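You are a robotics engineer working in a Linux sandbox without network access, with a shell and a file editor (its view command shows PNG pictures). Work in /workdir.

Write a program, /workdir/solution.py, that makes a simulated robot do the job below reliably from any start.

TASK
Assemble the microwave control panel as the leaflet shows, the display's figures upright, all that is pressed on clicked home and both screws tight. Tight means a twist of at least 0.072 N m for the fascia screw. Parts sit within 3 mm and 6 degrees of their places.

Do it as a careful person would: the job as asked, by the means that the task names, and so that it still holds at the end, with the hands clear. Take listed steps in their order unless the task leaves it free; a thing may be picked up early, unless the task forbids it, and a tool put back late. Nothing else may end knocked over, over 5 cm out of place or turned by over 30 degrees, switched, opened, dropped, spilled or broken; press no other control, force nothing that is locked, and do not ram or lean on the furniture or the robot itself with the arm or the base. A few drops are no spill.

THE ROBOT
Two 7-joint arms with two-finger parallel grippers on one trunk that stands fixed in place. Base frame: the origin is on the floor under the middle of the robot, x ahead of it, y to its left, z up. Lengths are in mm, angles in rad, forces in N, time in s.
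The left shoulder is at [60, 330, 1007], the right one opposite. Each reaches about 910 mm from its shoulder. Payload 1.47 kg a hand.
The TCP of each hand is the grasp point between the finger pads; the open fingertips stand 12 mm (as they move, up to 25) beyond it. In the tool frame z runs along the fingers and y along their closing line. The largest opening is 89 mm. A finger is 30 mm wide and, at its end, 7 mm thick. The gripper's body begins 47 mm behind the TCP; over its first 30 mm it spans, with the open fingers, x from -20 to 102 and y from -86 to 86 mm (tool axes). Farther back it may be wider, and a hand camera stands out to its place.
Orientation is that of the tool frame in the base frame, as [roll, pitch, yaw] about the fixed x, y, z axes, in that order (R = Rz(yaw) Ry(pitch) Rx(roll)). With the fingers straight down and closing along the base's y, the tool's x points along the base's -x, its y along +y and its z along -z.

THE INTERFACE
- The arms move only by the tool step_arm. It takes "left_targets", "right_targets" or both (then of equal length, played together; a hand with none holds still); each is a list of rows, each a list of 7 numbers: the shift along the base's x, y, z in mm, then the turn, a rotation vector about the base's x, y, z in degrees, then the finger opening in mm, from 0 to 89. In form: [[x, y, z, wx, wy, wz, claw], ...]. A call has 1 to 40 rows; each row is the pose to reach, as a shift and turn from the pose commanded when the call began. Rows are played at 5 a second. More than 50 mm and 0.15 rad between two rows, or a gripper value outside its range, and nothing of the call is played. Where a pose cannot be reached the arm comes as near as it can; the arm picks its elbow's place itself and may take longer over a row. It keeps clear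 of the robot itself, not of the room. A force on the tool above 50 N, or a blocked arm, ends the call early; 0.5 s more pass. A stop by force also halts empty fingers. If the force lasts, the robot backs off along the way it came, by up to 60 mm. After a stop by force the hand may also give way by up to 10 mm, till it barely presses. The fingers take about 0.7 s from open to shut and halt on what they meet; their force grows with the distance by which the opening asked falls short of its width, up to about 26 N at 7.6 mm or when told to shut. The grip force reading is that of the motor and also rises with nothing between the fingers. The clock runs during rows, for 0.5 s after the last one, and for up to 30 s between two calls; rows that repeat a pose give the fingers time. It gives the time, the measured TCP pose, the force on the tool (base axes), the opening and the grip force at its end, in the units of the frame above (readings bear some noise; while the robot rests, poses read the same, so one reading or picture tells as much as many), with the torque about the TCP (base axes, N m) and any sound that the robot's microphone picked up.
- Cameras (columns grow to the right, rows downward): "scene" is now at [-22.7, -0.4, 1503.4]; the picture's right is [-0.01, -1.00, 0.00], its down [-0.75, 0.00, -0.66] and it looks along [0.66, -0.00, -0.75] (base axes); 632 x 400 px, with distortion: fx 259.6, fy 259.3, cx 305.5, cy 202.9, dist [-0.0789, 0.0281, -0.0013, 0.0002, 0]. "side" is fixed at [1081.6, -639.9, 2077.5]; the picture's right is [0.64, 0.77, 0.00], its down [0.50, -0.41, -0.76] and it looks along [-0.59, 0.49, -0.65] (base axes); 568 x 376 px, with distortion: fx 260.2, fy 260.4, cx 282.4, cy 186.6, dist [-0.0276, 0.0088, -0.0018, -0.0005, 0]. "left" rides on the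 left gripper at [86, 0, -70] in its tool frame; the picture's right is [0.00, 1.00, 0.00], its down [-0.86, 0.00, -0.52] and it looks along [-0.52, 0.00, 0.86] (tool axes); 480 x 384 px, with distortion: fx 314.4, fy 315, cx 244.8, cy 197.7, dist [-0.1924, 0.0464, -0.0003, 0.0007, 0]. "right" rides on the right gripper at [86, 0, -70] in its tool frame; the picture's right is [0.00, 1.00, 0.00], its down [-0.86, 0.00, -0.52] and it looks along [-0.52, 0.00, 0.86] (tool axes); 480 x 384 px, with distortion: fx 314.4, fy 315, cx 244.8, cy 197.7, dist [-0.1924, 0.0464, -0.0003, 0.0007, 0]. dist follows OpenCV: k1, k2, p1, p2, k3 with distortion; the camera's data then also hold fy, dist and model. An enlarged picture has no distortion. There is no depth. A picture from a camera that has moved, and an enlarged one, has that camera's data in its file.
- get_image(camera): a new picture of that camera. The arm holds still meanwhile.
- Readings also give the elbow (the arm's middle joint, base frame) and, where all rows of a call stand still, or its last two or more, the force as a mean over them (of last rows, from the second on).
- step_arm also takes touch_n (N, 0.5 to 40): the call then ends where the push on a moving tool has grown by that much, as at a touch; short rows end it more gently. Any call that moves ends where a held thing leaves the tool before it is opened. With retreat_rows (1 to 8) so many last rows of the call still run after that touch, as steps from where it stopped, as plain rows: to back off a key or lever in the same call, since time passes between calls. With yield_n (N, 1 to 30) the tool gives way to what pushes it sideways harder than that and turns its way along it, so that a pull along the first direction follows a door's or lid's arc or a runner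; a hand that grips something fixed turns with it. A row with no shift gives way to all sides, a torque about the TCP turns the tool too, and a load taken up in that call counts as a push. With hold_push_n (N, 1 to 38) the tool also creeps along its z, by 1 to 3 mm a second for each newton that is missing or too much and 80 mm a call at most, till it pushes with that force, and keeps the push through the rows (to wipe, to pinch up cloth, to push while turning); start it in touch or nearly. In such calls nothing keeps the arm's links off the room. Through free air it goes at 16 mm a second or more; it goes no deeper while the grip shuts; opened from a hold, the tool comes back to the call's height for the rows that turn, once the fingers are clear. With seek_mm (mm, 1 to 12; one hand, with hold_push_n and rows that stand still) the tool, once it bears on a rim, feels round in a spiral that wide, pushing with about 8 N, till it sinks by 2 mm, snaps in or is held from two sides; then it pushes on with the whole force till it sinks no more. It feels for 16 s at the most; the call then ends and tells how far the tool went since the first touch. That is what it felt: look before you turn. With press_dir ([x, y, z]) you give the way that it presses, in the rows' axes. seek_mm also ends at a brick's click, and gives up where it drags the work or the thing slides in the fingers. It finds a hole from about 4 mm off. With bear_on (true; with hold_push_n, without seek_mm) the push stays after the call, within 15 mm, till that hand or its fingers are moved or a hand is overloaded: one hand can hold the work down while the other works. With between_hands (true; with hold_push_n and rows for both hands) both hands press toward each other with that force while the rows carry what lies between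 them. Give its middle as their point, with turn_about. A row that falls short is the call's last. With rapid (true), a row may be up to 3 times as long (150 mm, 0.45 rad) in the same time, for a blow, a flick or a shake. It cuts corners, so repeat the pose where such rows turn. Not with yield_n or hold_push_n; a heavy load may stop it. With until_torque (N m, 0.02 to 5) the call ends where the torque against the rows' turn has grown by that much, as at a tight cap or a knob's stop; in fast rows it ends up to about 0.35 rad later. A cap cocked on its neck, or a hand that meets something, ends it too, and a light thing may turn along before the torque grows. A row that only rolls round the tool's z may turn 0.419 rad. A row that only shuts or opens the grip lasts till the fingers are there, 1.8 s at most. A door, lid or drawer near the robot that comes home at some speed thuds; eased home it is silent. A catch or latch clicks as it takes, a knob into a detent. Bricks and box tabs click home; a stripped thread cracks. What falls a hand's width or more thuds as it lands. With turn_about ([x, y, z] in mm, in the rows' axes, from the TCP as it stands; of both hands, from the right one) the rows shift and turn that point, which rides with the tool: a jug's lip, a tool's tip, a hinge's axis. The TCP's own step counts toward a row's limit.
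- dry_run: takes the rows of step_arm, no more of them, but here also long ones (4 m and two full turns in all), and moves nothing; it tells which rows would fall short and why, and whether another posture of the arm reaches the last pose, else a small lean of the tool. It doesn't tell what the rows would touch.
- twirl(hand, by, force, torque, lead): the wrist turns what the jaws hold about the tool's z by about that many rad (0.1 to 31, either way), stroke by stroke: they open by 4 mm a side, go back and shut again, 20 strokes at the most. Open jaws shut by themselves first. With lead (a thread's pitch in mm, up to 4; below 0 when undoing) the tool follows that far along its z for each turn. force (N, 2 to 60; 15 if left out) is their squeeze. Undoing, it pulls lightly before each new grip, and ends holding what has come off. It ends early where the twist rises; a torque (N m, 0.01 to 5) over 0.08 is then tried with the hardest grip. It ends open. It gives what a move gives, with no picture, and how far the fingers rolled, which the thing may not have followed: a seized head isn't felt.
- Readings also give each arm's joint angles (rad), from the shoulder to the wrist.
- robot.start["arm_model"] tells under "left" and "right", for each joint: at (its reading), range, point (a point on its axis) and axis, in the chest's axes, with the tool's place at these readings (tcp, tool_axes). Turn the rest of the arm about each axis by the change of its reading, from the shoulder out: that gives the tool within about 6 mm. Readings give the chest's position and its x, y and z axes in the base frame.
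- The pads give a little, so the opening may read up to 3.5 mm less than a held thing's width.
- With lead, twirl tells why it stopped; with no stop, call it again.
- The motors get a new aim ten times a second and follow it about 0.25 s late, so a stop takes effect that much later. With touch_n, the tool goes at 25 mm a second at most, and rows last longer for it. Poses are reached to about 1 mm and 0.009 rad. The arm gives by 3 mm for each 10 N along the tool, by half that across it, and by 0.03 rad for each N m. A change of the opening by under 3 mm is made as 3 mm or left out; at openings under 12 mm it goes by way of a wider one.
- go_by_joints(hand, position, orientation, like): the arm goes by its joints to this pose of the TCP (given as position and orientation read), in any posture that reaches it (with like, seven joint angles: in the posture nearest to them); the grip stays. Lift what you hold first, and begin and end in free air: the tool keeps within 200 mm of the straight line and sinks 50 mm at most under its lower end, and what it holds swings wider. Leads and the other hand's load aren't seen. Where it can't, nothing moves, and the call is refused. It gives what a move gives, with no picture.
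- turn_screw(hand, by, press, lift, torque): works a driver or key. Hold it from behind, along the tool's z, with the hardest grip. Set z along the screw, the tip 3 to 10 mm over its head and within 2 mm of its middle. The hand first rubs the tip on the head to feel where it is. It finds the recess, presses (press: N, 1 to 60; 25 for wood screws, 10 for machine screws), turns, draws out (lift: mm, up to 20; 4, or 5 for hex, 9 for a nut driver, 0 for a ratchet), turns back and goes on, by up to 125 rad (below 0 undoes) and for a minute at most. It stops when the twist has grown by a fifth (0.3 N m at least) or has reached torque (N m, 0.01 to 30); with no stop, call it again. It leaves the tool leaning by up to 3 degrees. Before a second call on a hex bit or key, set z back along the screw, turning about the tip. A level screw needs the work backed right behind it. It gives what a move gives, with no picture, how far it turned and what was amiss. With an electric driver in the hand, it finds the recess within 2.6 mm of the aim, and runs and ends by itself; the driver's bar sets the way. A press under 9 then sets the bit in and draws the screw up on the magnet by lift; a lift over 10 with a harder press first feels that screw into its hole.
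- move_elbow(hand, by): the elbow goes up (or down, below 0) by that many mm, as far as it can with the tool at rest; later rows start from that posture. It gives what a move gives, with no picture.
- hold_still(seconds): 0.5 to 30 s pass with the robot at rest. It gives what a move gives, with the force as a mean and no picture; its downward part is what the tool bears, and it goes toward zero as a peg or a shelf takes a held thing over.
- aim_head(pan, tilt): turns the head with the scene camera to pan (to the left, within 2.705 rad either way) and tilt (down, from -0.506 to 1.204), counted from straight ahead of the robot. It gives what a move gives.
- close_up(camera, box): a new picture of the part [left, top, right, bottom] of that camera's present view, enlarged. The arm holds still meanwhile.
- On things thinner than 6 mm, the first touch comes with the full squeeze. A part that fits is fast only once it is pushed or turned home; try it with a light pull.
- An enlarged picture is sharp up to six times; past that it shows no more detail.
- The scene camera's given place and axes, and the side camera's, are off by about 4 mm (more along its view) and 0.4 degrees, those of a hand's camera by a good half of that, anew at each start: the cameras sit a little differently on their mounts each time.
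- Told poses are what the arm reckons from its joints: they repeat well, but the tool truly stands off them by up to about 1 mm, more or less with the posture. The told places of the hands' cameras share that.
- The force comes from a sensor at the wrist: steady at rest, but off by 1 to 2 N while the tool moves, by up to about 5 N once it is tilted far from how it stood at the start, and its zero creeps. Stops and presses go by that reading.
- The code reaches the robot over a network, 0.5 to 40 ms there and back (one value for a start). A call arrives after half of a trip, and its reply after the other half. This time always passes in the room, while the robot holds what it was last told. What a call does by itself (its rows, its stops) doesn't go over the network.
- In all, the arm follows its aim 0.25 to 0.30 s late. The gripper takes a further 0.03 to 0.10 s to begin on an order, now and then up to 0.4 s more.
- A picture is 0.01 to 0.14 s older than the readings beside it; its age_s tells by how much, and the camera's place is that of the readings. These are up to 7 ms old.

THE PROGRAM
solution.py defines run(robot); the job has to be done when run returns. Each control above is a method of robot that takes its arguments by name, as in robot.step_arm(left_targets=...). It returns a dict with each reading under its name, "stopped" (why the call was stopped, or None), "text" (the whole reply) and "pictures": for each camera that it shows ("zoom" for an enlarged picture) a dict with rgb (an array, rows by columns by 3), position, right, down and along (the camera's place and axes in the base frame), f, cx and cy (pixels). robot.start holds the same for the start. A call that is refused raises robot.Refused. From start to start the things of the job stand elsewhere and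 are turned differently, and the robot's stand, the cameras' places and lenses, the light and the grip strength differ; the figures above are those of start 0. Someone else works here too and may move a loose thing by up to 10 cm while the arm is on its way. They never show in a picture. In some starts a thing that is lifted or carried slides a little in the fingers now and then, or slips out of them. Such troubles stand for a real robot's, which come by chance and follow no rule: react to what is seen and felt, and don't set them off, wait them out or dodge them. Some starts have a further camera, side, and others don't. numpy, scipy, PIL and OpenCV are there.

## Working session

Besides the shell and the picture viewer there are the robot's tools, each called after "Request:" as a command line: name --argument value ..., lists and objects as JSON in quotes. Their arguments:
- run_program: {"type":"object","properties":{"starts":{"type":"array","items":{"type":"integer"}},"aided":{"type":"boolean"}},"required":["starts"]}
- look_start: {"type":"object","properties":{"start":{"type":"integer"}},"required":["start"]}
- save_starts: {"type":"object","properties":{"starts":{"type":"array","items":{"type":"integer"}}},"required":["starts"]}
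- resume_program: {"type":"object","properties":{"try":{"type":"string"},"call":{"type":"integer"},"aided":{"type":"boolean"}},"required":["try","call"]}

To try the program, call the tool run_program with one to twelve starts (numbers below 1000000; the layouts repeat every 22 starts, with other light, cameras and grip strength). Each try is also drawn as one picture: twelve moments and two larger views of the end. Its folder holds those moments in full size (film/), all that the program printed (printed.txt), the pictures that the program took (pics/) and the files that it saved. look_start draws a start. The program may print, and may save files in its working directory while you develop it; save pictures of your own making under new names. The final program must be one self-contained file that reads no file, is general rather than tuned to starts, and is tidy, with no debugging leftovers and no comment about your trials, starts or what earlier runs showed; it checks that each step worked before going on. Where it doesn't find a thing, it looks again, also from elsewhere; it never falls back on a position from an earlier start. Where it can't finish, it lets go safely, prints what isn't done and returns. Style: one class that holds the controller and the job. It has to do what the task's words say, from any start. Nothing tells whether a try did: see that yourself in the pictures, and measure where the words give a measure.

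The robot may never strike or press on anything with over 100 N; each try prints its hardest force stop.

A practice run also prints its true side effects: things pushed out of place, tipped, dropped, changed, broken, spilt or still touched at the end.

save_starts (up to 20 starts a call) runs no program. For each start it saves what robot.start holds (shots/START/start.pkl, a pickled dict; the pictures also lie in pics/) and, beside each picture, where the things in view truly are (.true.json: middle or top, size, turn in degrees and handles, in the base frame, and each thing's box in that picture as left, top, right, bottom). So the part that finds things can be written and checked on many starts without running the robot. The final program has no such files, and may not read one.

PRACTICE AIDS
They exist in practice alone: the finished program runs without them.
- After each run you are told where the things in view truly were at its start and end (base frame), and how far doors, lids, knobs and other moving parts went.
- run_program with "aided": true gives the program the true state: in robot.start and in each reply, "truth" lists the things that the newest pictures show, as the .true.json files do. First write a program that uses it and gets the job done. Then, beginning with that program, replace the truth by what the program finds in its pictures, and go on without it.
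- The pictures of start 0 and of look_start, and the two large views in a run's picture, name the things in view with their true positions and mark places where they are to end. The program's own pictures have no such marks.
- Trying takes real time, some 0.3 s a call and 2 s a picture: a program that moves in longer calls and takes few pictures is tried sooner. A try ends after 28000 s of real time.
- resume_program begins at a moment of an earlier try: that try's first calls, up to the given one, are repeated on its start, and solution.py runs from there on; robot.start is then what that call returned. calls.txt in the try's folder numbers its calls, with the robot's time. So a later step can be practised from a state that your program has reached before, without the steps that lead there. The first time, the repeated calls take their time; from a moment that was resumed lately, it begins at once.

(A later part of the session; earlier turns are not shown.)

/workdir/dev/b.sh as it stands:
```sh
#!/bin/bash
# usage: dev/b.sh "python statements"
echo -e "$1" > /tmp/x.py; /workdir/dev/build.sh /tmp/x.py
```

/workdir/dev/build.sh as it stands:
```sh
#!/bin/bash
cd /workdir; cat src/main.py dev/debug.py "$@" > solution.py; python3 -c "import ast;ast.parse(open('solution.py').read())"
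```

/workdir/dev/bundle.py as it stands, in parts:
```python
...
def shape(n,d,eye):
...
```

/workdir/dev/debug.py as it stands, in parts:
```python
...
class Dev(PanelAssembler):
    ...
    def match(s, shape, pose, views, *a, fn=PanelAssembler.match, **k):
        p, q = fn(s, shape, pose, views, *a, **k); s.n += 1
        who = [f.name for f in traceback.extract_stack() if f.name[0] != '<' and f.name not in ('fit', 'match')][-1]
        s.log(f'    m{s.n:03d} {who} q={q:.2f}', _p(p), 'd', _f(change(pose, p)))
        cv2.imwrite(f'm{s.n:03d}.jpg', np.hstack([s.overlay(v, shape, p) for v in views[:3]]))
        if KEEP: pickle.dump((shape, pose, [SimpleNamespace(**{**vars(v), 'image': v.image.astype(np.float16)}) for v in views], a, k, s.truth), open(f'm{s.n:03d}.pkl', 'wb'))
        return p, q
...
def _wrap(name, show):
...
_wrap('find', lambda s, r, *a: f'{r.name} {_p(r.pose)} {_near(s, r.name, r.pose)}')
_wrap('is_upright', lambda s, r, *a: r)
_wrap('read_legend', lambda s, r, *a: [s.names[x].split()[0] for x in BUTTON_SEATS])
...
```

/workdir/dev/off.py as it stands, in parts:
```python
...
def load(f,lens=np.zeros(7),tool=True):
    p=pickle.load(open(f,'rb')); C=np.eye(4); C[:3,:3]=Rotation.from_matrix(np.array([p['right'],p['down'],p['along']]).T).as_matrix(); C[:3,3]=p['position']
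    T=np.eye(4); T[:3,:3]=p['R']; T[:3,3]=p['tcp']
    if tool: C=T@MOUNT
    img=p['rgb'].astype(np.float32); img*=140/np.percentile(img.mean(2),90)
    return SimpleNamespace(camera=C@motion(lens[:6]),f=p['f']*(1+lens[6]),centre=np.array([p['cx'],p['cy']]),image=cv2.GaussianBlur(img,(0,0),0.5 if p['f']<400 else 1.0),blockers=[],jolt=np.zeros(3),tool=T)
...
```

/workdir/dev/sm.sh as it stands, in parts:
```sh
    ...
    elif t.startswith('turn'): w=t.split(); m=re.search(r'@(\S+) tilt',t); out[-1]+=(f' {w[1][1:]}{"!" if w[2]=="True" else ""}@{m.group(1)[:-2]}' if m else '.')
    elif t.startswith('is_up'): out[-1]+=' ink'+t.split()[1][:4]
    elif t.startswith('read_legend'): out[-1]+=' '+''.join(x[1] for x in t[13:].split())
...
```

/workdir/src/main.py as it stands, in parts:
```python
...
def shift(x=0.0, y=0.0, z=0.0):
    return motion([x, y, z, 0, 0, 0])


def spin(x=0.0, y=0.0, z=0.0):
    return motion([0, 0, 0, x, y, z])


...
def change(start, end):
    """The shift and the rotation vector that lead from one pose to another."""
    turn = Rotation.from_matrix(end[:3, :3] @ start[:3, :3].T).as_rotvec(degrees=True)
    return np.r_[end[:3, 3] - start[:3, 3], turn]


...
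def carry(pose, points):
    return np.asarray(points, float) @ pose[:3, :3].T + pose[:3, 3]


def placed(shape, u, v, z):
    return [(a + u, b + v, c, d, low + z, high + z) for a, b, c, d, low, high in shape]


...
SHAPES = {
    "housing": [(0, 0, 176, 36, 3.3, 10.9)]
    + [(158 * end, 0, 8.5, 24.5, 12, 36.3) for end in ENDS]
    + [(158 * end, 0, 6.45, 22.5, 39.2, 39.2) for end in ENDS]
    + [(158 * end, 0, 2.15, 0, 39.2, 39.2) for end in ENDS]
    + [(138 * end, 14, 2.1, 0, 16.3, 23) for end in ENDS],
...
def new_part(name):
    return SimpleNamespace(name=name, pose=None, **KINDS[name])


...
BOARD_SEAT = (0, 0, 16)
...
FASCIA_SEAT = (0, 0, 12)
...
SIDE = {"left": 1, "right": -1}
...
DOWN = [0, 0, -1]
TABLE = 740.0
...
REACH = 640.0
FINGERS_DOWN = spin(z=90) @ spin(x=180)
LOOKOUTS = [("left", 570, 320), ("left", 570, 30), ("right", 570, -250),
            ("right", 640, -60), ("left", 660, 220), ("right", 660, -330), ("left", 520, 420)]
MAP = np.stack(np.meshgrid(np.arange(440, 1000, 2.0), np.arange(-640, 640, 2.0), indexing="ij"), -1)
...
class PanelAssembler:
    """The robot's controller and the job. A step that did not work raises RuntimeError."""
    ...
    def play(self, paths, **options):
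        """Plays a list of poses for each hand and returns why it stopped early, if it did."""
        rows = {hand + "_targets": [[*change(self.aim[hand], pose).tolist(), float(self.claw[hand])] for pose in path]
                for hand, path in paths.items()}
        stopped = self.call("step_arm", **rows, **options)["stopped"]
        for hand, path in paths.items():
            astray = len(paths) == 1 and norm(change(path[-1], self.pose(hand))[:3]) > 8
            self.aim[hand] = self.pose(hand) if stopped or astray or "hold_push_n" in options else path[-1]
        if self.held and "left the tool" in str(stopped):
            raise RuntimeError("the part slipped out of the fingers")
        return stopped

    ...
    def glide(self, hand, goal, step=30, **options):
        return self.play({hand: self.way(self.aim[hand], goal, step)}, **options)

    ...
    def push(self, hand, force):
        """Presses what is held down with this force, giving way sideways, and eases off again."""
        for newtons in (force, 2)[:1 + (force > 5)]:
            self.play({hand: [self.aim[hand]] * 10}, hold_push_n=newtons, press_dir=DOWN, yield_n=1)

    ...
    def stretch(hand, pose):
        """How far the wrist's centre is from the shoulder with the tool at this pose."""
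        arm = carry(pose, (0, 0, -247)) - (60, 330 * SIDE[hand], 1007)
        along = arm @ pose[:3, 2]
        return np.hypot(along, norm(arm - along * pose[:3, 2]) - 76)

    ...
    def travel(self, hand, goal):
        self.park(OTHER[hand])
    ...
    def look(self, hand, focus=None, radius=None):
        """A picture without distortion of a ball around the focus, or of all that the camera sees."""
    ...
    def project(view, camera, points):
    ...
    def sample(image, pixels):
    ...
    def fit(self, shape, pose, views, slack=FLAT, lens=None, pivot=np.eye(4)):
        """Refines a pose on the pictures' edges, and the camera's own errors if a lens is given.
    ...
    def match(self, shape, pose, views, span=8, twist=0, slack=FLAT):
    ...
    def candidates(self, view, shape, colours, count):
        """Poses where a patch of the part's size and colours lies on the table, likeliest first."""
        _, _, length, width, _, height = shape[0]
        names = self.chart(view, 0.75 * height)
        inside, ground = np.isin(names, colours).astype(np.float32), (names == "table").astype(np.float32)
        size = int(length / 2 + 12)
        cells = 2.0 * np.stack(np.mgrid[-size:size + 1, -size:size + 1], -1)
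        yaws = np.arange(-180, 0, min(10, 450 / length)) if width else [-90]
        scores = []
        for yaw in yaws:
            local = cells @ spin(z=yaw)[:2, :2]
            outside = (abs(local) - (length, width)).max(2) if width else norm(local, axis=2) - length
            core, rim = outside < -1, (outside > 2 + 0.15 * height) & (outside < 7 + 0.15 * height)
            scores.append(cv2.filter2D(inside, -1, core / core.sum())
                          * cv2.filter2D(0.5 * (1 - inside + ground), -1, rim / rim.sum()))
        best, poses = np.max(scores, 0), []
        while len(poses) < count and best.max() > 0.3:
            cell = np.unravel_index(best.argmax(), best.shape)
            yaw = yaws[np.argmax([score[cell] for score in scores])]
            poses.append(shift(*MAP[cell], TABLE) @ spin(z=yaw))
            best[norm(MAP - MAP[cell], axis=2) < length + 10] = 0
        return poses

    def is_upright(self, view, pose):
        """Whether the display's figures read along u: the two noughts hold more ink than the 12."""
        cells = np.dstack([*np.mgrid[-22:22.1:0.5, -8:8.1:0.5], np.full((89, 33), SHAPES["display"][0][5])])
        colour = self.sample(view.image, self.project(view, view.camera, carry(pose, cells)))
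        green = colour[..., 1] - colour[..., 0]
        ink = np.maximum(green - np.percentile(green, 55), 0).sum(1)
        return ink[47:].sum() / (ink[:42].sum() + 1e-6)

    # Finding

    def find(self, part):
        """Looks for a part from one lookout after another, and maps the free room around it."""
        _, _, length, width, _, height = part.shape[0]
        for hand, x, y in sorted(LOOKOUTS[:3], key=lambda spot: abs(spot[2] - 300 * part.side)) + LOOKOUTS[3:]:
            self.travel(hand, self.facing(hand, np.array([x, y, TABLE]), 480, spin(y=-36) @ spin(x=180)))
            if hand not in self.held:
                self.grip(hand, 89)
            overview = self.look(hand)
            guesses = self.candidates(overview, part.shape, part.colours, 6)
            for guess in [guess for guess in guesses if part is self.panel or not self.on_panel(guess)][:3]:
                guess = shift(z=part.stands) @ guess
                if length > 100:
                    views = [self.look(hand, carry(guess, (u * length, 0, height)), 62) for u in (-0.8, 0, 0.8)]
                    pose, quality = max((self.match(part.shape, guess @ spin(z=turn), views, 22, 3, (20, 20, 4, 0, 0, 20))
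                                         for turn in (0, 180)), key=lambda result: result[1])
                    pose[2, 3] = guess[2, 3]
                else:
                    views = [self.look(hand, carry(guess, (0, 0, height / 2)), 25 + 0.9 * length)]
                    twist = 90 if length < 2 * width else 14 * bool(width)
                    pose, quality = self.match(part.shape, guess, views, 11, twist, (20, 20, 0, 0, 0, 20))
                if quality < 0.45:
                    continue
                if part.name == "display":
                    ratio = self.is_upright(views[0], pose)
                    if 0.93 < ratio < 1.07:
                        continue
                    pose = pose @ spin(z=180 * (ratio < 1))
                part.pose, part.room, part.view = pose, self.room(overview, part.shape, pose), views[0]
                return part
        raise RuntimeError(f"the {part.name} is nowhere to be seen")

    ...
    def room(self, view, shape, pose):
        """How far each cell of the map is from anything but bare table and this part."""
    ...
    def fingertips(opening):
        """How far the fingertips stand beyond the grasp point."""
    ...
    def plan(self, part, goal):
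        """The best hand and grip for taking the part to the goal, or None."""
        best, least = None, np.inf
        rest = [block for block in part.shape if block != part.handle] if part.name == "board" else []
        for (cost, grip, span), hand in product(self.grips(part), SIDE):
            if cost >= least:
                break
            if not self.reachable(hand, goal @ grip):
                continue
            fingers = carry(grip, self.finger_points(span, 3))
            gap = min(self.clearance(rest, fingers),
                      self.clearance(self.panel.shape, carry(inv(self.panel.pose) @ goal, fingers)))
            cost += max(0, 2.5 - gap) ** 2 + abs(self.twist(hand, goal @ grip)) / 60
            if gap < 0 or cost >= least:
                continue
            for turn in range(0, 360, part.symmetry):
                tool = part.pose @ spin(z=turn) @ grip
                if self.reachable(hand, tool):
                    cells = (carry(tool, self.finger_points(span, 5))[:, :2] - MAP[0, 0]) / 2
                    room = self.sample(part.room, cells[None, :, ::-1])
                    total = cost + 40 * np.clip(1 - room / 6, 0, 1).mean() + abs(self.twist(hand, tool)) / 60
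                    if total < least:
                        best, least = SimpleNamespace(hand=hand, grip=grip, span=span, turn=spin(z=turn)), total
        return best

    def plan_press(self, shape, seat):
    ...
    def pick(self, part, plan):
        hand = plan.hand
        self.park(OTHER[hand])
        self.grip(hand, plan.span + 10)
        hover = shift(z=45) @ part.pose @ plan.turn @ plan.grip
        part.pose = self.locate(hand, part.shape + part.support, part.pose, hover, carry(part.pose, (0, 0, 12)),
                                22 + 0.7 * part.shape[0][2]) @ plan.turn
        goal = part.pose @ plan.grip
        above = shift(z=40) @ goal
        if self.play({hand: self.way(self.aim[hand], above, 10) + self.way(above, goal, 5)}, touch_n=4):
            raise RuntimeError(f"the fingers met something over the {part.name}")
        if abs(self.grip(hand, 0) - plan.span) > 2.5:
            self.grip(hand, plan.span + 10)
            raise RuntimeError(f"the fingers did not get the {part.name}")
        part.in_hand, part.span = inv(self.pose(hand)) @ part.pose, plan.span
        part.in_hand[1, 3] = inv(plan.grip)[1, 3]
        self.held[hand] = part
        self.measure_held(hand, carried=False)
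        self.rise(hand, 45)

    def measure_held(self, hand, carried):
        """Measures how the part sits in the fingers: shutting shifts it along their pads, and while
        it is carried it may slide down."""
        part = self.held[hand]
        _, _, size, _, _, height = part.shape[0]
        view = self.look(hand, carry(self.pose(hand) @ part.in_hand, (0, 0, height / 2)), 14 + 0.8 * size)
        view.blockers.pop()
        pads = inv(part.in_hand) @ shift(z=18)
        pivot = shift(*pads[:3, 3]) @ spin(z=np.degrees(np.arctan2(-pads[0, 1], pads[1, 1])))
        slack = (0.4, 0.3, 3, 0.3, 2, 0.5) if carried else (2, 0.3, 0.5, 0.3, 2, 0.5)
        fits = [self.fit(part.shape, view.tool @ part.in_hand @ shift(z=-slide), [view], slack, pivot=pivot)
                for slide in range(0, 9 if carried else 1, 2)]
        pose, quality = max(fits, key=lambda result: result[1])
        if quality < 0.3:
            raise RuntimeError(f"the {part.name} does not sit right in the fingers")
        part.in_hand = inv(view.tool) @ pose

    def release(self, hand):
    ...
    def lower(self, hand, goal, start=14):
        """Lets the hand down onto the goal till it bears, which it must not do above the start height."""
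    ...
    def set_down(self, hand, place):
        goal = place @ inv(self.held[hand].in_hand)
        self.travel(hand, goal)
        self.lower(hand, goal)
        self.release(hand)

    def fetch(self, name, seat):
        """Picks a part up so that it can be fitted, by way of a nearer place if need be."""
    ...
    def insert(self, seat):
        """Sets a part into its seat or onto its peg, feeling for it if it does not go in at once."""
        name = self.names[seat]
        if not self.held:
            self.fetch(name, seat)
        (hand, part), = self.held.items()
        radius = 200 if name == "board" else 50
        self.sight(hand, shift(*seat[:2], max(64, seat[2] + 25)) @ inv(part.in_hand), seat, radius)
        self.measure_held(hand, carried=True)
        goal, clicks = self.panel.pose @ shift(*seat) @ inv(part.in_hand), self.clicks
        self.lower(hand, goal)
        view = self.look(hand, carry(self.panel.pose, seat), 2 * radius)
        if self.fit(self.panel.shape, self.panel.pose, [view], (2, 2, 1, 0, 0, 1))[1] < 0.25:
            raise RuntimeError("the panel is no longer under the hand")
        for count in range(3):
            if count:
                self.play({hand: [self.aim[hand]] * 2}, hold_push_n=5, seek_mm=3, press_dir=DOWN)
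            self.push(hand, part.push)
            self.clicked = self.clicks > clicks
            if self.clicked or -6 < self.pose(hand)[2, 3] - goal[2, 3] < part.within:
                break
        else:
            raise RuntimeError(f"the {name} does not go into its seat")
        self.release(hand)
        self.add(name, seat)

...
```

View /tmp/m.png

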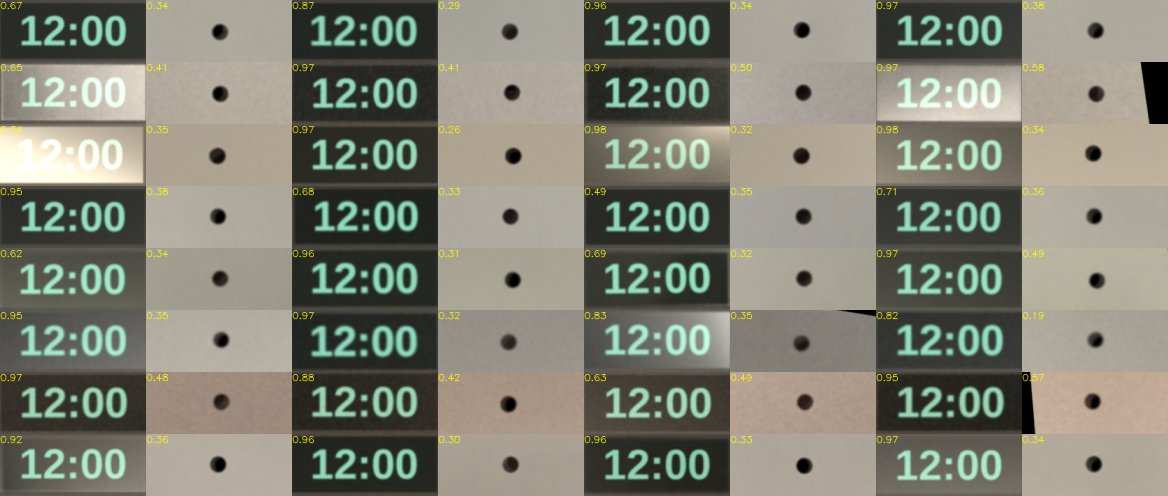

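```bash
cd /workdir; cat > /tmp/f.py <<'EOF'
import pickle, glob, numpy as np, cv2
def figures():
    t=np.zeros((120,400),np.float32)
    cv2.putText(t,"12:00",(10,100),cv2.FONT_HERSHEY_SIMPLEX,4,1,12)
    x,y,w,h=cv2.boundingRect(t.astype(np.uint8))
    return cv2.resize(t[y:y+h,x:x+w],(76,22),interpolation=cv2.INTER_AREA)
def strokes():
    t=np.zeros((32,88),np.float32)
    for pts in ([(8,9),(13,6),(13,25),(8,25),(18,25)],[(24,10),(27,6),(32,6),(35,10),(33,15),(24,25),(35,25)]):
        cv2.polylines(t,[np.array(pts)],False,1,3)
    for u in (57,74): cv2.ellipse(t,(u,16),(5,10),0,0,360,1,3)
    return t
t=np.zeros((120,400),np.uint8); cv2.putText(t,"12:00",(10,100),cv2.FONT_HERSHEY_SIMPLEX,4,255,12); print(cv2.boundingRect(t), cv2.__version__)
x,y,w,h=cv2.boundingRect(t); T=np.pad(cv2.resize(t[y:y+h,x:x+w],(76,22),interpolation=cv2.INTER_AREA).astype(np.float32),3)
S=strokes()
hp=lambda a: a-cv2.GaussianBlur(a,(0,0),4)
for f in sorted(glob.glob('runs/056_*/faces.pkl')):
    o=[]
    for q,pose,patch,tr in pickle.load(open(f,'rb')):
        g=patch[::2,::-2].transpose(1,0,2)[...,1:].mean(2).astype(np.float32).copy(); g=hp(g)
        o.append(' '.join('%.2f/%.2f'%tuple(cv2.matchTemplate(a.copy(),hp(TT),cv2.TM_CCOEFF_NORMED).max() for a in (g,g[::-1,::-1])) for TT in (T,S)))
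    print(' | '.join(o[::2]),'||',' | '.join(o[1::2][:1]))
cv2.imwrite('/tmp/m.png',cv2.resize(np.vstack([np.pad(T,((0,0),(3,3))),S*255]),None,fx=4,fy=4))
EOF
python3 /tmp/f.py
```

```text
(28, 10, 337, 97) 4.12.0
0.70/0.24 0.73/0.26 | 0.72/0.23 0.75/0.28 | 0.71/0.24 0.73/0.27 | 0.69/0.25 0.72/0.26 || 0.21/0.16 0.10/0.08
0.62/0.25 0.66/0.23 | 0.67/0.24 0.72/0.26 | 0.65/0.25 0.69/0.26 | 0.64/0.22 0.67/0.22 || 0.22/0.14 0.10/0.08
0.70/0.20 0.68/0.21 | 0.72/0.24 0.74/0.26 | 0.67/0.24 0.71/0.25 | 0.68/0.23 0.70/0.25 || 0.13/0.20 0.09/0.09
0.64/0.24 0.69/0.25 | 0.63/0.25 0.70/0.26 | 0.62/0.25 0.66/0.25 | 0.66/0.24 0.71/0.25 || 0.16/0.21 0.08/0.10
0.70/0.24 0.75/0.26 | 0.72/0.24 0.78/0.28 | 0.68/0.24 0.72/0.27 | 0.68/0.24 0.73/0.27 || 0.20/0.15 0.10/0.09
0.71/0.24 0.74/0.27 | 0.70/0.24 0.78/0.30 | 0.70/0.25 0.74/0.28 | 0.71/0.24 0.78/0.28 || 0.20/0.13 0.08/0.10
0.74/0.24 0.76/0.27 | 0.72/0.24 0.78/0.28 | 0.72/0.23 0.75/0.27 | 0.71/0.24 0.76/0.28 || 0.19/0.12 0.11/0.08
0.66/0.24 0.69/0.26 | 0.69/0.24 0.74/0.26 | 0.69/0.24 0.71/0.27 | 0.67/0.23 0.71/0.26 || 0.16/0.21 0.08/0.10[ WARN:0@0.164] global loadsave.cpp:1063 imwrite_ Unsupported depth image for selected encoder is fallbacked to CV_8U.
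```

```bash
cd /workdir; cp src/main.py src/main_v5.py; python3 - <<'EOF'
p='src/main.py'; s=open(p).read()
def rep(a,b,n=1):
    global s
    assert s.count(a)==n,(a,s.count(a)); s=s.replace(a,b)
a=s.index('    def is_upright('); b=s.index('    # Finding')
s=s[:a]+'''    def legibility(self, view, pose):
        """How well the display's face shows its figures upright, if it lies in this pose."""
        text = cv2.putText(np.zeros((120, 400), np.uint8), "12:00", (10, 100), cv2.FONT_HERSHEY_SIMPLEX, 4, 255, 12)
        left, top, width, height = cv2.boundingRect(text)
        text = cv2.resize(text[top:top + height, left:left + width], (76, 22), interpolation=cv2.INTER_AREA)
        v, u = np.mgrid[11:-11.1:-0.5, -26:26.1:0.5]
        cells = carry(pose, np.dstack([u, v, np.full(u.shape, SHAPES["display"][0][5])]))
        face = self.sample(view.image, self.project(view, view.camera, cells))[..., 1:].mean(2)
        face, text = (ink - cv2.GaussianBlur(ink, (0, 0), 4) for ink in (face, np.float32(np.pad(text, 3))))
        return cv2.matchTemplate(face, text, cv2.TM_CCOEFF_NORMED).max()

'''+s[b:]
rep('''                    pose, quality = max((self.match(part.shape, guess @ spin(z=turn), views, 22, 3, (20, 20, 4, 0, 0, 20))
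                                         for turn in (0, 180)), key=lambda result: result[1])
                    pose[2, 3] = guess[2, 3]
''','''                    slack = (20, 20, 4, 0, 0, 20)
                    pose, _ = best(self.match(part.shape, guess @ turn, views, 22, 3, slack) for turn in EITHER_WAY)
                    pose, quality = best(self.fit(part.shape, pose @ turn, views, slack) for turn in EITHER_WAY)
                    pose[2, 3] = guess[2, 3]
''')
rep('''                if quality < 0.45:
                    continue
                if part.name == "display":
                    ratio = self.is_upright(views[0], pose)
                    if 0.93 < ratio < 1.07:
                        continue
                    pose = pose @ spin(z=180 * (ratio < 1))
                part.pose, part.room, part.view = pose, self.room(overview, part.shape, pose), views[0]
                return part
''','''                if part.name == "display" and quality > 0.45:
                    pose, quality = best((pose @ turn, self.legibility(views[0], pose @ turn)) for turn in EITHER_WAY)
                if quality > 0.45:
                    part.pose, part.room, part.view = pose, self.room(overview, part.shape, pose), views[0]
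                    return part
''')
rep('''def placed(shape, u, v, z):''','''def best(results):
    """The one of several (thing, quality) pairs with the highest quality."""
    return max(results, key=lambda result: result[1])


def placed(shape, u, v, z):''')
rep('''FINGERS_DOWN = spin(z=90) @ spin(x=180)
''','''FINGERS_DOWN = spin(z=90) @ spin(x=180)
EITHER_WAY = (spin(), spin(z=180))
''')
rep('''        fits = [self.fit(part.shape, view.tool @ part.in_hand @ shift(z=-slide), [view], slack, pivot=pivot)
                for slide in range(0, 9 if carried else 1, 2)]
        pose, quality = max(fits, key=lambda result: result[1])
''','''        pose, quality = best(self.fit(part.shape, view.tool @ part.in_hand @ shift(z=-slide), [view], slack, pivot=pivot)
                             for slide in range(0, 9 if carried else 1, 2))
''')
# name clashes with the helper
rep('''        best, poses = np.max(scores, 0), []
        while len(poses) < count and best.max() > 0.3:
            cell = np.unravel_index(best.argmax(), best.shape)
''','''        peaks, poses = np.max(scores, 0), []
        while len(poses) < count and peaks.max() > 0.3:
            cell = np.unravel_index(peaks.argmax(), peaks.shape)
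''')
rep("            best[norm(MAP - MAP[cell], axis=2) < length + 10] = 0","            peaks[norm(MAP - MAP[cell], axis=2) < length + 10] = 0")
rep("        best, least = None, np.inf","        chosen, least = None, np.inf")
rep("                        best, least = SimpleNamespace(hand=hand, grip=grip, span=span, turn=spin(z=turn)), total\n        return best\n","                        chosen, least = SimpleNamespace(hand=hand, grip=grip, span=span, turn=spin(z=turn)), total\n        return chosen\n")
# paths that fall short
rep('''        for hand, path in paths.items():
            astray = len(paths) == 1 and norm(change(path[-1], self.pose(hand))[:3]) > 8
            self.aim[hand] = self.pose(hand) if stopped or astray or "hold_push_n" in options else path[-1]
''','''        pressing = "hold_push_n" in options
        for hand, path in paths.items():
            if len(paths) == 1 and not pressing and norm(change(path[-1], self.pose(hand))[:3]) > 8:
                stopped = stopped or "the hand fell short"
            self.aim[hand] = self.pose(hand) if stopped or pressing else path[-1]
''')
rep('''        self.travel(hand, goal)
        self.lower(hand, goal)
        self.release(hand)
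''','''        self.travel(hand, goal)
        self.glide(hand, shift(z=45) @ goal, 15)
        self.lower(hand, goal)
        self.release(hand)
''')
rep('''        view = self.look(hand, carry(self.panel.pose, seat), 2 * radius)
        if self.fit(self.panel.shape, self.panel.pose, [view], (2, 2, 1, 0, 0, 1))[1] < 0.25:
            raise RuntimeError("the panel is no longer under the hand")
''','''        if name != "board":
            view = self.look(hand, carry(self.panel.pose, seat), 100)
            if self.fit(self.panel.shape, self.panel.pose, [view], (2, 2, 1, 0, 0, 1))[1] < 0.25:
                raise RuntimeError("the panel is no longer under the hand")
''')
rep('''        goal = part.pose @ plan.grip
        above =''','''        goal = shift(z=max(0, TABLE + part.stands - 0.5 - part.pose[2, 3])) @ part.pose @ plan.grip
        above =''')
open(p,'w').write(s)
p='dev/debug.py'; s=open(p).read()
rep("_wrap('is_upright', lambda s, r, *a: r)","_wrap('legibility', lambda s, r, *a: f'{r:.2f}')")
open(p,'w').write(s)
p='dev/sm.sh'; s=open(p).read()
rep("t.startswith('is_up')","t.startswith('legib')")
open(p,'w').write(s)
EOF
grep -n "best" src/main.py | head -20
```

```text
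49:def best(results):
418:        """Shifts and turns the pose over a grid till the shape's edges lie best on the pictures'."""
575:                    pose, _ = best(self.match(part.shape, guess @ turn, views, 22, 3, slack) for turn in EITHER_WAY)
576:                    pose, quality = best(self.fit(part.shape, pose @ turn, views, slack) for turn in EITHER_WAY)
583:                    pose, quality = best((pose @ turn, self.legibility(views[0], pose @ turn)) for turn in EITHER_WAY)
681:        """The best hand and grip for taking the part to the goal, or None."""
706:        """The best hand, and its pose in the panel's frame, for pressing on the part that was added last."""
751:        pose, quality = best(self.fit(part.shape, view.tool @ part.in_hand @ shift(z=-slide), [view], slack, pivot=pivot)
```

```bash
cd /workdir; cat > /tmp/feas.py <<'EOF'
import sys, pickle, numpy as np
sys.path.insert(0,'src')
from main import *
class R: start=pickle.load(open('shots/0/start.pkl','rb'))
s=PanelAssembler(R)
room=np.full(MAP.shape[:2],50,np.float32)
rng=np.random.default_rng(0)
def pl(name,x,y,yaw,seat):
    p=new_part(name); p.pose=shift(x,y,TABLE+p.stands)@spin(z=yaw); p.room=room
    r=s.plan(p,s.panel.pose@shift(*seat))
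    return '--' if r is None else r.hand[0]+'%d'%round(np.degrees(np.arccos(np.clip(-r.grip[2,2],-1,1))))
for hx,hy,hyaw in ((600,30,-105),(650,30,-70),(650,90,-108)):
    s.panel.pose=shift(hx,hy,TABLE)@spin(z=hyaw); print('housing',hx,hy,hyaw)
    for x in (720,750,770,790,820):
        print(x,[pl('board',x,y,yaw,BOARD_SEAT) for y in (-60,-20,10,60,130) for yaw in (-80,-100)])
def fas(x,y,yaw):
    out=[]
    for hand in SIDE:
        side=SIDE[hand]
        for roll, lean in sorted(product(range(8, 37, 2), (20, 28, 36)), key=lambda pair: pair[0] + 2 * pair[1]):
            grip = (shift(-179 * side, 0, 13) @ spin(x=roll) @ spin(y=-lean * side) @ FINGERS_DOWN @ shift(0, -7 * side, -s.fingertips(0)))
            if all(s.stretch(hand, shift(z=h) @ pose @ grip) < REACH - 12 for pose in (shift(x,y,TABLE)@spin(z=yaw), s.panel.pose @ shift(*FASCIA_SEAT)) for h in (0, 65)): out.append(f'{roll}'+'abc'[(lean-20)//8]); break
        else: out.append('--')
    return '/'.join(out)
for x in (820,840,860,880,900): print(x,[fas(x,y,yaw) for y in (-90,0,120) for yaw in (-80,-100)])
EOF
time python3 /tmp/feas.py
```

```text
housing 600 30 -105
720 ['r4', 'r4', 'r8', 'l12', 'l8', 'l8', 'l4', 'l4', 'l0', 'l0']
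750 ['r12', 'r12', 'r16', 'l20', 'l16', 'l16', 'l12', 'l12', 'l4', 'l4']
770 ['r16', 'r20', 'r20', 'l24', 'l20', 'l20', 'l16', 'l16', 'l8', 'l8']
790 ['r20', 'r24', 'r24', 'l28', 'l28', 'l24', 'l20', 'l20', 'l12', 'l12']
820 ['r28', '--', '--', '--', '--', '--', 'l28', 'l28', 'l24', 'l20']
housing 650 30 -70
720 ['r4', 'r4', 'r8', 'r12', 'r12', 'l8', 'l4', 'l4', 'l0', 'l0']
750 ['r12', 'r12', 'r16', 'r20', 'r20', 'l16', 'l12', 'l12', 'l4', 'l4']
770 ['r16', 'r20', 'r20', 'r24', 'l20', 'l20', 'l16', 'l16', 'l8', 'l8']
790 ['r20', 'r24', 'r24', 'r28', 'r28', 'l24', 'l20', 'l20', 'l12', 'l12']
820 ['r28', '--', '--', '--', '--', '--', 'l28', 'l28', 'l24', 'l20']
housing 650 90 -108
720 ['r12', 'r12', 'l12', 'l12', 'l8', 'l8', 'l4', 'l4', 'l0', 'l0']
750 ['r12', 'r12', 'r16', 'l20', 'l16', 'l16', 'l12', 'l12', 'l4', 'l4']
770 ['r16', 'r20', 'r20', 'l24', 'l20', 'l20', 'l16', 'l16', 'l8', 'l8']
790 ['r20', 'r24', 'r24', 'l28', 'l28', 'l24', 'l20', 'l20', 'l12', 'l12']
820 ['r28', '--', '--', '--', '--', '--', 'l28', 'l28', 'l24', 'l20']
820 ['8a/28a', '32a/8a', '8a/28a', '28a/8a', '8a/34a', '28a/10a']
840 ['12a/34a', '--/8a', '8a/36a', '36a/8a', '8a/--', '36a/14a']
860 ['18a/--', '--/12a', '14a/--', '--/14a', '14a/--', '--/20a']
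880 ['24a/--', '--/18a', '20a/--', '--/20a', '18a/--', '--/28a']
900 ['32a/--', '--/24a', '26a/--', '--/26a', '24a/--', '--/36a']
real	0m50.525s
user	0m50.667s
sys	0m0.036s
```

```bash
cd /workdir; grep -h "approach_end" runs/05[25]_*/log.txt | cut -c14-120; grep -n "STEP 11" runs/055_start49/log.txt runs/055_start24/log.txt; ls runs/055_start49/cp*
```

```text
 approach_end left tilt 27 rest [818.9 5.7 740.5]@-92.5 seat [606.9 12.6 752.8]@-71.9
 approach_end right tilt 23 rest [818.6 5.2 740.1]@-92.5 seat [606.9 11.7 753.0]@-71.7
 approach_end left tilt 28 rest [822.8 78.6 740.5]@-93.5 seat [642.4 70.2 752.8]@-84.7
 approach_end right tilt 24 rest [821.7 78.5 741.3]@-93.4 seat [642.3 69.9 753.7]@-84.4
 approach_end left tilt 25 rest [829.4 46.9 740.2]@-89.4 seat [596.5 50.6 753.3]@-85.6
 approach_end right tilt 28 rest [829.5 46.9 740.9]@-89.3 seat [597.1 50.7 753.2]@-85.2
 approach_end left tilt 36 rest [837.8 -6.6 741.5]@-98.0 seat [612.7 76.8 753.3]@-87.6
 approach_end right tilt 22 rest [836.6 -7.3 742.8]@-98.1 seat [612.9 76.4 754.6]@-87.4
 approach_end left tilt 29 rest [825.9 84.2 741.0]@-94.4 seat [621.5 49.7 752.7]@-97.2
 approach_end right tilt 24 rest [826.0 83.8 740.0]@-94.3 seat [621.7 49.7 753.2]@-97.1
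 approach_end left tilt 23 rest [810.3 81.6 740.3]@-88.9 seat [598.0 15.5 752.1]@-73.9
 approach_end right tilt 25 rest [810.2 80.6 740.6]@-88.7 seat [598.8 14.6 752.5]@-73.5
 approach_end left tilt 25 rest [815.9 54.2 739.8]@-92.4 seat [598.6 63.3 752.8]@-103.0
 approach_end right tilt 24 rest [816.1 53.8 740.7]@-92.7 seat [598.9 62.6 754.0]@-103.0
 approach_end left tilt 24 rest [830.4 -19.0 740.4]@-85.8 seat [624.5 22.4 752.8]@-90.1
 approach_end right tilt 29 rest [830.8 -19.0 741.1]@-85.9 seat [625.3 22.1 754.0]@-90.1
 approach_end left tilt 23 rest [815.3 26.0 741.7]@-88.6 seat [622.9 23.7 754.0]@-81.6
 approach_end right tilt 25 rest [816.2 25.6 739.9]@-88.1 seat [622.9 23.0 752.9]@-81.3
 approach_end left tilt 29 rest [824.1 -52.8 740.7]@-93.2 seat [599.4 34.0 752.6]@-97.2
 approach_end right tilt 23 rest [823.7 -54.5 739.7]@-92.9 seat [599.4 32.1 753.5]@-96.7
 approach_end left tilt 37 rest [837.0 -8.2 739.9]@-98.2 seat [610.8 75.6 751.9]@-86.7
 approach_end right tilt 22 rest [837.1 -7.9 741.0]@-98.2 seat [611.4 76.2 753.4]@-86.6
 approach_end left tilt 29 rest [825.8 83.8 741.4]@-94.3 seat [621.3 50.1 754.1]@-97.2
 approach_end right tilt 24 rest [826.5 84.5 741.4]@-94.3 seat [622.4 49.8 754.4]@-97.2
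 approach_end left tilt 23 rest [810.5 81.6 740.1]@-89.0 seat [604.3 14.1 751.8]@-73.1
 approach_end right tilt 25 rest [810.8 81.2 741.1]@-88.7 seat [605.4 13.7 752.4]@-72.8
 approach_end left tilt 23 rest [830.5 -17.9 740.9]@-85.8 seat [624.3 23.1 753.3]@-90.2
 approach_end right tilt 29 rest [831.6 -16.7 740.4]@-85.6 seat [624.6 24.7 752.3]@-89.6
runs/055_start49/log.txt:139: 227  316.1 STEP 11 fit the fascia
runs/055_start24/log.txt:125: 204  281.1 STEP 11 fit the fascia
runs/055_start49/cp111.pkl
runs/055_start49/cp138.pkl
runs/055_start49/cp149.pkl
runs/055_start49/cp176.pkl
runs/055_start49/cp188.pkl
runs/055_start49/cp215.pkl
runs/055_start49/cp227.pkl
runs/055_start49/cp280.pkl
runs/055_start49/cp310.pkl
runs/055_start49/cp33.pkl
runs/055_start49/cp336.pkl
runs/055_start49/cp416.pkl
runs/055_start49/cp496.pkl
runs/055_start49/cp500.pkl
runs/055_start49/cp526.pkl
runs/055_start49/cp553.pkl
runs/055_start49/cp564.pkl
runs/055_start49/cp591.pkl
runs/055_start49/cp61.pkl
runs/055_start49/cp640.pkl
runs/055_start49/cp667.pkl
runs/055_start49/cp694.pkl
runs/055_start49/cp706.pkl
runs/055_start49/cp733.pkl
runs/055_start49/cp744.pkl
```

```bash
cd /workdir; sed -i 's/product(range(8, 37, 2), (20, 28, 36))/product(range(8, 47, 2), (20, 28, 36))/' src/main.py; dev/b.sh "STOP=11; RESUME='055_start49/cp227'"; sed -i 's/product(range(8, 47, 2), (20, 28, 36))/product([46] if side > 0 else [10], (20, 28, 36))/' solution.py; grep -c "\[46\]" solution.py
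```

```text
1
```

Request:
resume_program --try "055_start49" --call 227 --aided true

```text
start 49: the program ran to its end; ended at 381 s after 53 calls; force stops 0; side effects: none; picture: runs/057_start49/film.png
truly, at the start (base frame, mm): panel housing middle [614.0, 76.0, 759.0], turned -87.0 degrees; panel circuit board middle [725.0, 112.0, 768.0], turned -82.0 degrees; panel fascia middle [837.0, -9.0, 755.0], turned -98.0 degrees; display module middle [533.0, 242.0, 751.0], turned -95.0 degrees; plug-in relay middle [636.0, 287.0, 748.0], turned -105.0 degrees; plug-in relay middle [653.0, 326.0, 748.0], turned -110.0 degrees; buzzer middle [577.0, 407.0, 747.0], turned -82.0 degrees; blue panel button middle [557.0, -155.0, 746.0], turned -123.0 degrees; yellow panel button middle [684.0, -124.0, 746.0], turned -107.0 degrees; white panel button middle [591.0, -192.0, 746.0], turned -94.0 degrees; red panel button middle [741.0, -154.0, 746.0], turned -105.0 degrees; green panel button middle [688.0, -285.0, 746.0], turned -101.0 degrees; panel knob middle [879.0, 241.0, 748.0], turned -117.0 degrees; panel knob middle [808.0, 254.0, 748.0], turned -118.0 degrees; fascia screw middle [747.0, -237.0, 757.0], turned -82.0 degrees; fascia screw middle [752.0, -273.0, 757.0], turned -82.0 degrees
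truly, at the end (base frame, mm): panel housing middle [611.0, 76.0, 759.0], turned -87.0 degrees; panel circuit board middle [611.0, 76.0, 774.0], turned -87.0 degrees; panel fascia middle [611.0, 76.0, 767.0], turned -87.0 degrees; display module middle [607.0, 146.0, 769.0], turned -87.0 degrees; plug-in relay middle [624.0, 47.0, 767.0], turned -88.0 degrees; plug-in relay middle [626.0, 9.0, 767.0], turned -87.0 degrees; buzzer middle [629.0, -26.0, 765.0], turned -79.0 degrees; blue panel button middle [557.0, -155.0, 746.0], turned -123.0 degrees; yellow panel button middle [684.0, -124.0, 746.0], turned -107.0 degrees; white panel button middle [591.0, -192.0, 746.0], turned -94.0 degrees; red panel button middle [741.0, -154.0, 746.0], turned -105.0 degrees; panel knob middle [879.0, 241.0, 748.0], turned -117.0 degrees; panel knob middle [808.0, 254.0, 748.0], turned -118.0 degrees; fascia screw middle [747.0, -237.0, 757.0], turned -82.0 degrees; fascia screw middle [752.0, -273.0, 757.0], turned -82.0 degrees; fascia screw block middle [750.0, -255.0, 748.0], turned -82.0 degrees
```

```bash
cd /workdir; cat runs/057_start49/log.txt | cut -c1-170
```

```text
 227  316.1 STEP 11 fit the fascia
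 234  320.5     m047 best q=0.79 [836.8 -8.8 740.5]@-98.3 d [-5.2 1.2 0.5 0.0 0.0 -0.4]
 234  320.5     m048 best q=0.58 [836.8 -9.2 740.3]@81.7 d [-5.2 0.8 0.3 0.0 0.0 -0.4]
 234  320.5     m049 best q=0.79 [836.8 -8.8 740.5]@-98.3 d [-0.0 -0.0 0.0 0.0 0.0 -0.0]
 234  320.5     m050 best q=0.58 [836.8 -9.2 740.3]@81.7 d [0.0 -0.4 -0.2 0.0 0.0 -0.0]
 234  320.5   find fascia [836.8 -8.8 740.0]@-98.3 TRUE panel fascia [837.0 -9.0 755.0]@-98.0 tilt 0 z [740.0, 769.0]
 235  323.9   grip 0.0 21.8
 239  330.0     m051 locate q=0.80 [610.3 76.1 740.0]@-86.7 d [-1.2 -0.3 -1.7 0.0 0.0 -0.0]
 244  337.4     m052 locate q=0.88 [836.9 -8.5 739.9]@-98.2 d [0.1 0.3 -0.1 0.0 0.0 0.1]
 245  340.3   approach_end left tilt 49 rest [836.9 -8.5 739.9]@-98.2 seat [610.3 76.1 752.0]@-86.7
 246  341.9   grip 0.0 21.9
 250  346.0     m053 locate q=0.75 [611.5 76.2 741.6]@-86.6 d [1.1 0.1 1.6 0.0 0.0 0.1]
 255  351.5     m054 locate q=0.77 [837.1 -8.1 741.1]@-98.2 d [0.3 0.7 1.1 0.0 0.0 0.2]
 256  354.2   approach_end right tilt 22 rest [837.1 -8.1 741.1]@-98.2 seat [611.5 76.2 753.6]@-86.6
 257  355.4   close_in 3.0 -> 0.1
 258  356.5   close_in 3.0 -> 0.6
 259  357.7   close_in 3.0 -> 3.7
 260  358.8   close_in 3.0 -> 6.6
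 261  360.0   close_in 3.0 -> 9.5
 262  361.1   close_in 3.0 -> 11.7
 263  362.3   close_in 3.0 -> 14.7
 264  363.9   haul rest 68 sq 14.5 L [1.8 14.8 -1.3] R [-1.8 -14.0 -0.6]
 265  368.2   haul seat 54 sq 17.1 L [-1.3 17.4 -1.4] R [1.5 -16.6 -0.2]
 266  368.2     m055 align_fascia q=0.95 [613.2 75.2 805.5]@-86.2 d [2.9 -0.8 -0.5 -0.3 0.5 0.6]
 266  368.2     m056 align_fascia q=0.55 [611.1 74.7 740.0]@-86.7 d [0.7 -1.4 0.0 0.0 0.0 -0.0]
 267  368.2     m057 align_fascia q=0.91 [614.6 75.4 807.0]@-86.5 d [3.2 -0.8 -0.6 0.1 0.7 0.2]
 267  368.2     m058 align_fascia q=0.70 [612.4 76.1 741.6]@-86.8 d [0.9 -0.1 0.0 0.0 0.0 -0.2]
 268  370.0   haul seat 32 sq 17.6 L [-1.1 18.1 -1.1] R [1.0 -17.0 -0.1]
 269  370.7   haul seat 28 sq 17.7 L [-1.2 18.2 -1.0] R [1.3 -17.1 -0.1]
 270  371.5   haul seat 24 sq 17.5 L [-1.2 17.7 -1.1] R [1.1 -17.3 -0.1]
 271  372.2   haul seat 20 sq 17.6 L [-1.3 17.9 -1.1] R [1.3 -17.1 0.0]
 272  373.0   haul seat 16 sq 17.6 L [-1.2 17.9 -1.2] R [1.7 -17.1 -0.2]
 273  373.7   haul seat 12 sq 17.6 L [-1.3 17.9 -0.8] R [1.3 -17.1 0.1]
 274  374.5   haul seat 8 sq 17.6 L [-1.7 17.9 -1.1] R [1.1 -17.1 0.1]
 275  375.2   haul seat 4 sq 17.1 L [-1.4 17.5 -1.1] R [1.3 -16.6 0.1]
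 276  376.0   haul seat 0 sq 17.6 L [-2.3 17.3 2.0] R [1.3 -17.8 0.0]
 277  376.8   haul seat -4 sq 18.4 L [-5.1 19.0 8.2] R [0.1 -17.5 4.8]
 277  376.8   sink 0.40000000000009095
 278  377.9   close_in -21.0 -> 0.1
 280  380.6 CHECKPOINT real 58
```

```bash
cd /workdir; sed -i "s/f.name not in ('fit', 'match')/f.name not in ('fit', 'match', 'best')/" dev/debug.py; dev/b.sh "STOP=3"
```

```text
(no output)
```

Request:
run_program --starts '[53]' --aided true

```text
start 53: the program ran to its end; ended at 131 s after 87 calls; force stops 0; side effects: none; picture: runs/058_start53/film.png
truly, at the start (base frame, mm): panel housing middle [625.0, 23.0, 759.0], turned -90.0 degrees; panel circuit board middle [709.0, 21.0, 768.0], turned -92.0 degrees; panel fascia middle [830.0, -18.0, 755.0], turned -86.0 degrees; display module middle [606.0, 277.0, 751.0], turned -60.0 degrees; plug-in relay middle [664.0, 228.0, 748.0], turned -105.0 degrees; plug-in relay middle [662.0, 270.0, 748.0], turned -119.0 degrees; buzzer middle [759.0, 299.0, 747.0], turned -64.0 degrees; blue panel button middle [775.0, -258.0, 746.0], turned -65.0 degrees; yellow panel button middle [544.0, -120.0, 746.0], turned -75.0 degrees; white panel button middle [566.0, -325.0, 746.0], turned -116.0 degrees; red panel button middle [569.0, -198.0, 746.0], turned -124.0 degrees; green panel button middle [574.0, -254.0, 746.0], turned -86.0 degrees; panel knob middle [741.0, 229.0, 748.0], turned -89.0 degrees; panel knob middle [815.0, 295.0, 748.0], turned -65.0 degrees; fascia screw middle [718.0, -224.0, 757.0], turned -91.0 degrees; fascia screw middle [718.0, -260.0, 757.0], turned -91.0 degrees
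truly, at the end (base frame, mm): panel housing middle [621.0, 26.0, 759.0], turned -92.0 degrees; panel circuit board middle [621.0, 26.0, 774.0], turned -92.0 degrees; panel fascia middle [830.0, -18.0, 755.0], turned -86.0 degrees; display module middle [623.0, 96.0, 769.0], turned -91.0 degrees; plug-in relay middle [664.0, 228.0, 748.0], turned -105.0 degrees; plug-in relay middle [662.0, 270.0, 748.0], turned -119.0 degrees; buzzer middle [759.0, 299.0, 747.0], turned -64.0 degrees; blue panel button middle [775.0, -258.0, 746.0], turned -65.0 degrees; yellow panel button middle [544.0, -120.0, 746.0], turned -75.0 degrees; red panel button middle [569.0, -198.0, 746.0], turned -124.0 degrees; green panel button middle [574.0, -254.0, 746.0], turned -86.0 degrees; panel knob middle [741.0, 229.0, 748.0], turned -89.0 degrees; panel knob middle [815.0, 295.0, 748.0], turned -65.0 degrees; fascia screw middle [718.0, -224.0, 757.0], turned -91.0 degrees; fascia screw middle [718.0, -260.0, 757.0], turned -91.0 degrees; board rest middle [709.0, 21.0, 745.0], turned -92.0 degrees
```

```bash
cd /workdir; cat runs/058_start53/log.txt | cut -c1-170
```

```text
   0    0.0 STEP 1 find the housing
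   7    8.8     m001 find q=0.52 [623.4 20.2 736.8]@-89.3 d [-0.6 0.2 -3.2 0.0 0.0 1.2]
   7    8.8     m002 find q=0.48 [623.4 20.2 736.8]@90.7 d [-0.6 0.2 -3.2 0.0 0.0 1.2]
   7    8.8     m003 find q=0.75 [624.6 19.4 734.3]@-89.6 d [1.2 -0.8 -2.5 0.0 0.0 -0.3]
   7    8.8     m004 find q=0.68 [624.6 19.4 734.3]@90.4 d [1.2 -0.8 -2.5 0.0 0.0 -0.3]
   7    8.8   find housing [624.6 19.4 740.0]@-89.6 TRUE panel housing [625.0 23.0 759.0]@-90.0 tilt 0 z [740.0, 779.0]
  20   28.0     m005 calibrate q=0.80 [625.5 24.0 740.3]@-89.9 d [4.0 -4.4 0.3 0.0 0.0 -0.3]
  20   28.0   calibrate right [ 3.04 -3.07  4.19  0.04  0.29  0.2  -0.06] [625.5 24.0 740.3]@-89.9
  33   46.1     m006 calibrate q=0.91 [625.6 22.8 739.4]@-89.7 d [2.1 2.8 -0.9 0.0 0.0 0.2]
  33   46.1   calibrate left [-2.27 -0.54 -5.3   0.07 -0.06  0.1  -0.02] [625.6 22.8 739.4]@-89.7
  33   46.1 CHECKPOINT real 46
  33   46.1 STEP 2 lay the board in
  38   49.4     m007 find q=0.75 [709.9 20.5 749.5]@-91.7 d [-4.1 0.5 -0.5 0.0 0.0 -1.1]
  38   49.4     m008 find q=0.31 [709.8 11.5 748.9]@88.4 d [-4.2 -8.5 -1.1 0.0 0.0 -1.0]
  38   49.4     m009 find q=0.76 [709.9 20.5 749.5]@-91.7 d [0.0 -0.0 -0.0 0.0 0.0 0.0]
  38   49.4     m010 find q=0.37 [709.4 19.8 750.6]@88.4 d [-0.5 -0.7 1.2 0.0 0.0 0.0]
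  38   49.4   find board [709.9 20.5 750.0]@-91.7 TRUE panel circuit board [709.0 21.0 768.0]@-92.0 tilt 0 z [750.0, 785.0]
  38   49.4   plan left tilt 4 grip [-11.2 6.6 32.8]@90.0 twist 23/28
  43   58.3     m011 locate q=0.61 [709.4 21.6 750.7]@-91.8 d [-0.5 1.1 0.7 0.0 0.0 -0.1]
  45   62.2   grip 26.0 27.9
  46   62.2     m012 measure_held q=0.67 [709.2 21.8 750.2]@-91.5 d [-0.2 0.3 -0.6 -0.4 0.3 0.3] [0.67]
  46   62.2   measure_held [709.2 21.8 750.2]@-91.5 tilt 0.6 TRUE panel circuit board [709.0 21.0 768.0]@-92.0 tilt 0 z [750.0, 785.0]
  52   68.8     m013 locate q=0.67 [625.4 22.5 739.7]@-89.7 d [-0.2 -0.3 0.3 0.0 0.0 -0.0]
  53   68.8     m014 measure_held q=0.66 [626.0 22.7 803.3]@-89.8 d [0.1 -0.0 -0.1 -0.1 -0.4 0.1] [0.64, 0.66, 0.43, 0.45, 0.44]
  53   68.8   measure_held [626.0 22.7 803.3]@-89.8 tilt 0.5 TRUE panel circuit board [626.0 22.0 821.0]@-90.0 tilt 0 z [803.0, 840.0]
  55   73.1   lower err [0.2 0.1 9.6 -0.1 0.1 0.0] F [0.6 0.9 -0.7]
  56   75.6   push 4 err [-0.4 1.1 4.8 -0.1 0.0 0.1] F [0.8 0.1 -1.6]
  58   95.7   push 4 err [-3.5 4.2 -0.3 -0.8 0.1 -2.0] F [1.5 -0.2 3.5]
  60   98.8 CHECKPOINT real 122
  60   98.8 STEP 3 set a display on
  65  103.1     m015 find q=0.95 [606.3 275.7 740.0]@-59.4 d [-1.7 -0.3 0.0 0.0 0.0 0.6]
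  65  103.1   legibility 0.70
  65  103.1   legibility 0.24
  65  103.1   find display [606.3 275.7 740.0]@-59.4 TRUE display module [606.0 277.0 751.0]@-60.0 tilt 0 z [740.0, 763.0]
  65  103.1   plan left tilt 0 grip [0.0 0.0 27.9]@-0.0 twist -54/-67
  70  109.3     m016 locate q=0.90 [606.3 276.1 740.6]@-59.3 d [0.0 0.4 0.6 0.0 0.0 0.1]
  72  113.0   grip 24.1 27.9
  73  113.0     m017 measure_held q=0.96 [606.5 276.0 740.8]@-59.1 d [0.2 -0.1 0.2 -0.2 -0.1 0.2] [0.96]
  73  113.0   measure_held [606.5 276.0 740.8]@-59.1 tilt 0.2 TRUE display module [606.0 277.0 752.0]@-59.0 tilt 0 z [740.0, 763.0]
  79  119.4     m018 locate q=0.72 [621.5 26.1 739.5]@-91.3 d [-3.9 3.6 -0.2 0.0 0.0 -1.5]
  80  119.4     m019 measure_held q=0.96 [625.1 92.6 803.1]@-89.9 d [0.1 0.3 -0.3 0.3 0.0 -0.3] [0.96, 0.96, 0.96, 0.2, 0.2]
  80  119.4   measure_held [625.1 92.6 803.1]@-89.9 tilt 0.3 TRUE display module [625.0 93.0 814.0]@-90.0 tilt 0 z [802.0, 826.0]
  82  123.8   lower err [0.5 -0.1 7.0 -0.3 0.0 0.1] F [0.8 -0.2 0.7]
  83  123.8     m020 insert q=0.67 [621.7 26.9 738.9]@-91.4 d [0.2 0.9 -0.6 0.0 0.0 -0.2]
  84  126.5       hold 16 [0.1 -0.3 14.2]
  84  126.5       HEARD snap
  85  129.0   push 16 err [0.1 -0.4 1.1 0.0 0.2 -0.0] F [0.4 -0.6 2.3]
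  87  131.2 CHECKPOINT real 166
```

```bash
cd /workdir; python3 - <<'EOF'
p='src/main.py'; s=open(p).read()
def rep(a,b,n=1):
    global s
    assert s.count(a)==n,(a,s.count(a)); s=s.replace(a,b)
rep('''        for count in range(3):
            if count:
                self.play({hand: [self.aim[hand]] * 2}, hold_push_n=5, seek_mm=3, press_dir=DOWN)
            self.push(hand, part.push)
            self.clicked = self.clicks > clicks
            if self.clicked or -6 < self.pose(hand)[2, 3] - goal[2, 3] < part.within:
                break
''','''        stuck = False
        for _ in range(4):
            if stuck:
                self.play({hand: [self.aim[hand]] * 2}, hold_push_n=5, seek_mm=3, press_dir=DOWN)
            before = self.pose(hand)[2, 3]
            self.push(hand, part.push)
            after, self.clicked = self.pose(hand)[2, 3], self.clicks > clicks
            if self.clicked or -6 < after - goal[2, 3] < part.within:
                break
            stuck = before - after < 2
''')
open(p,'w').write(s)
EOF
dev/b.sh ""
```

```text
(no output)
```

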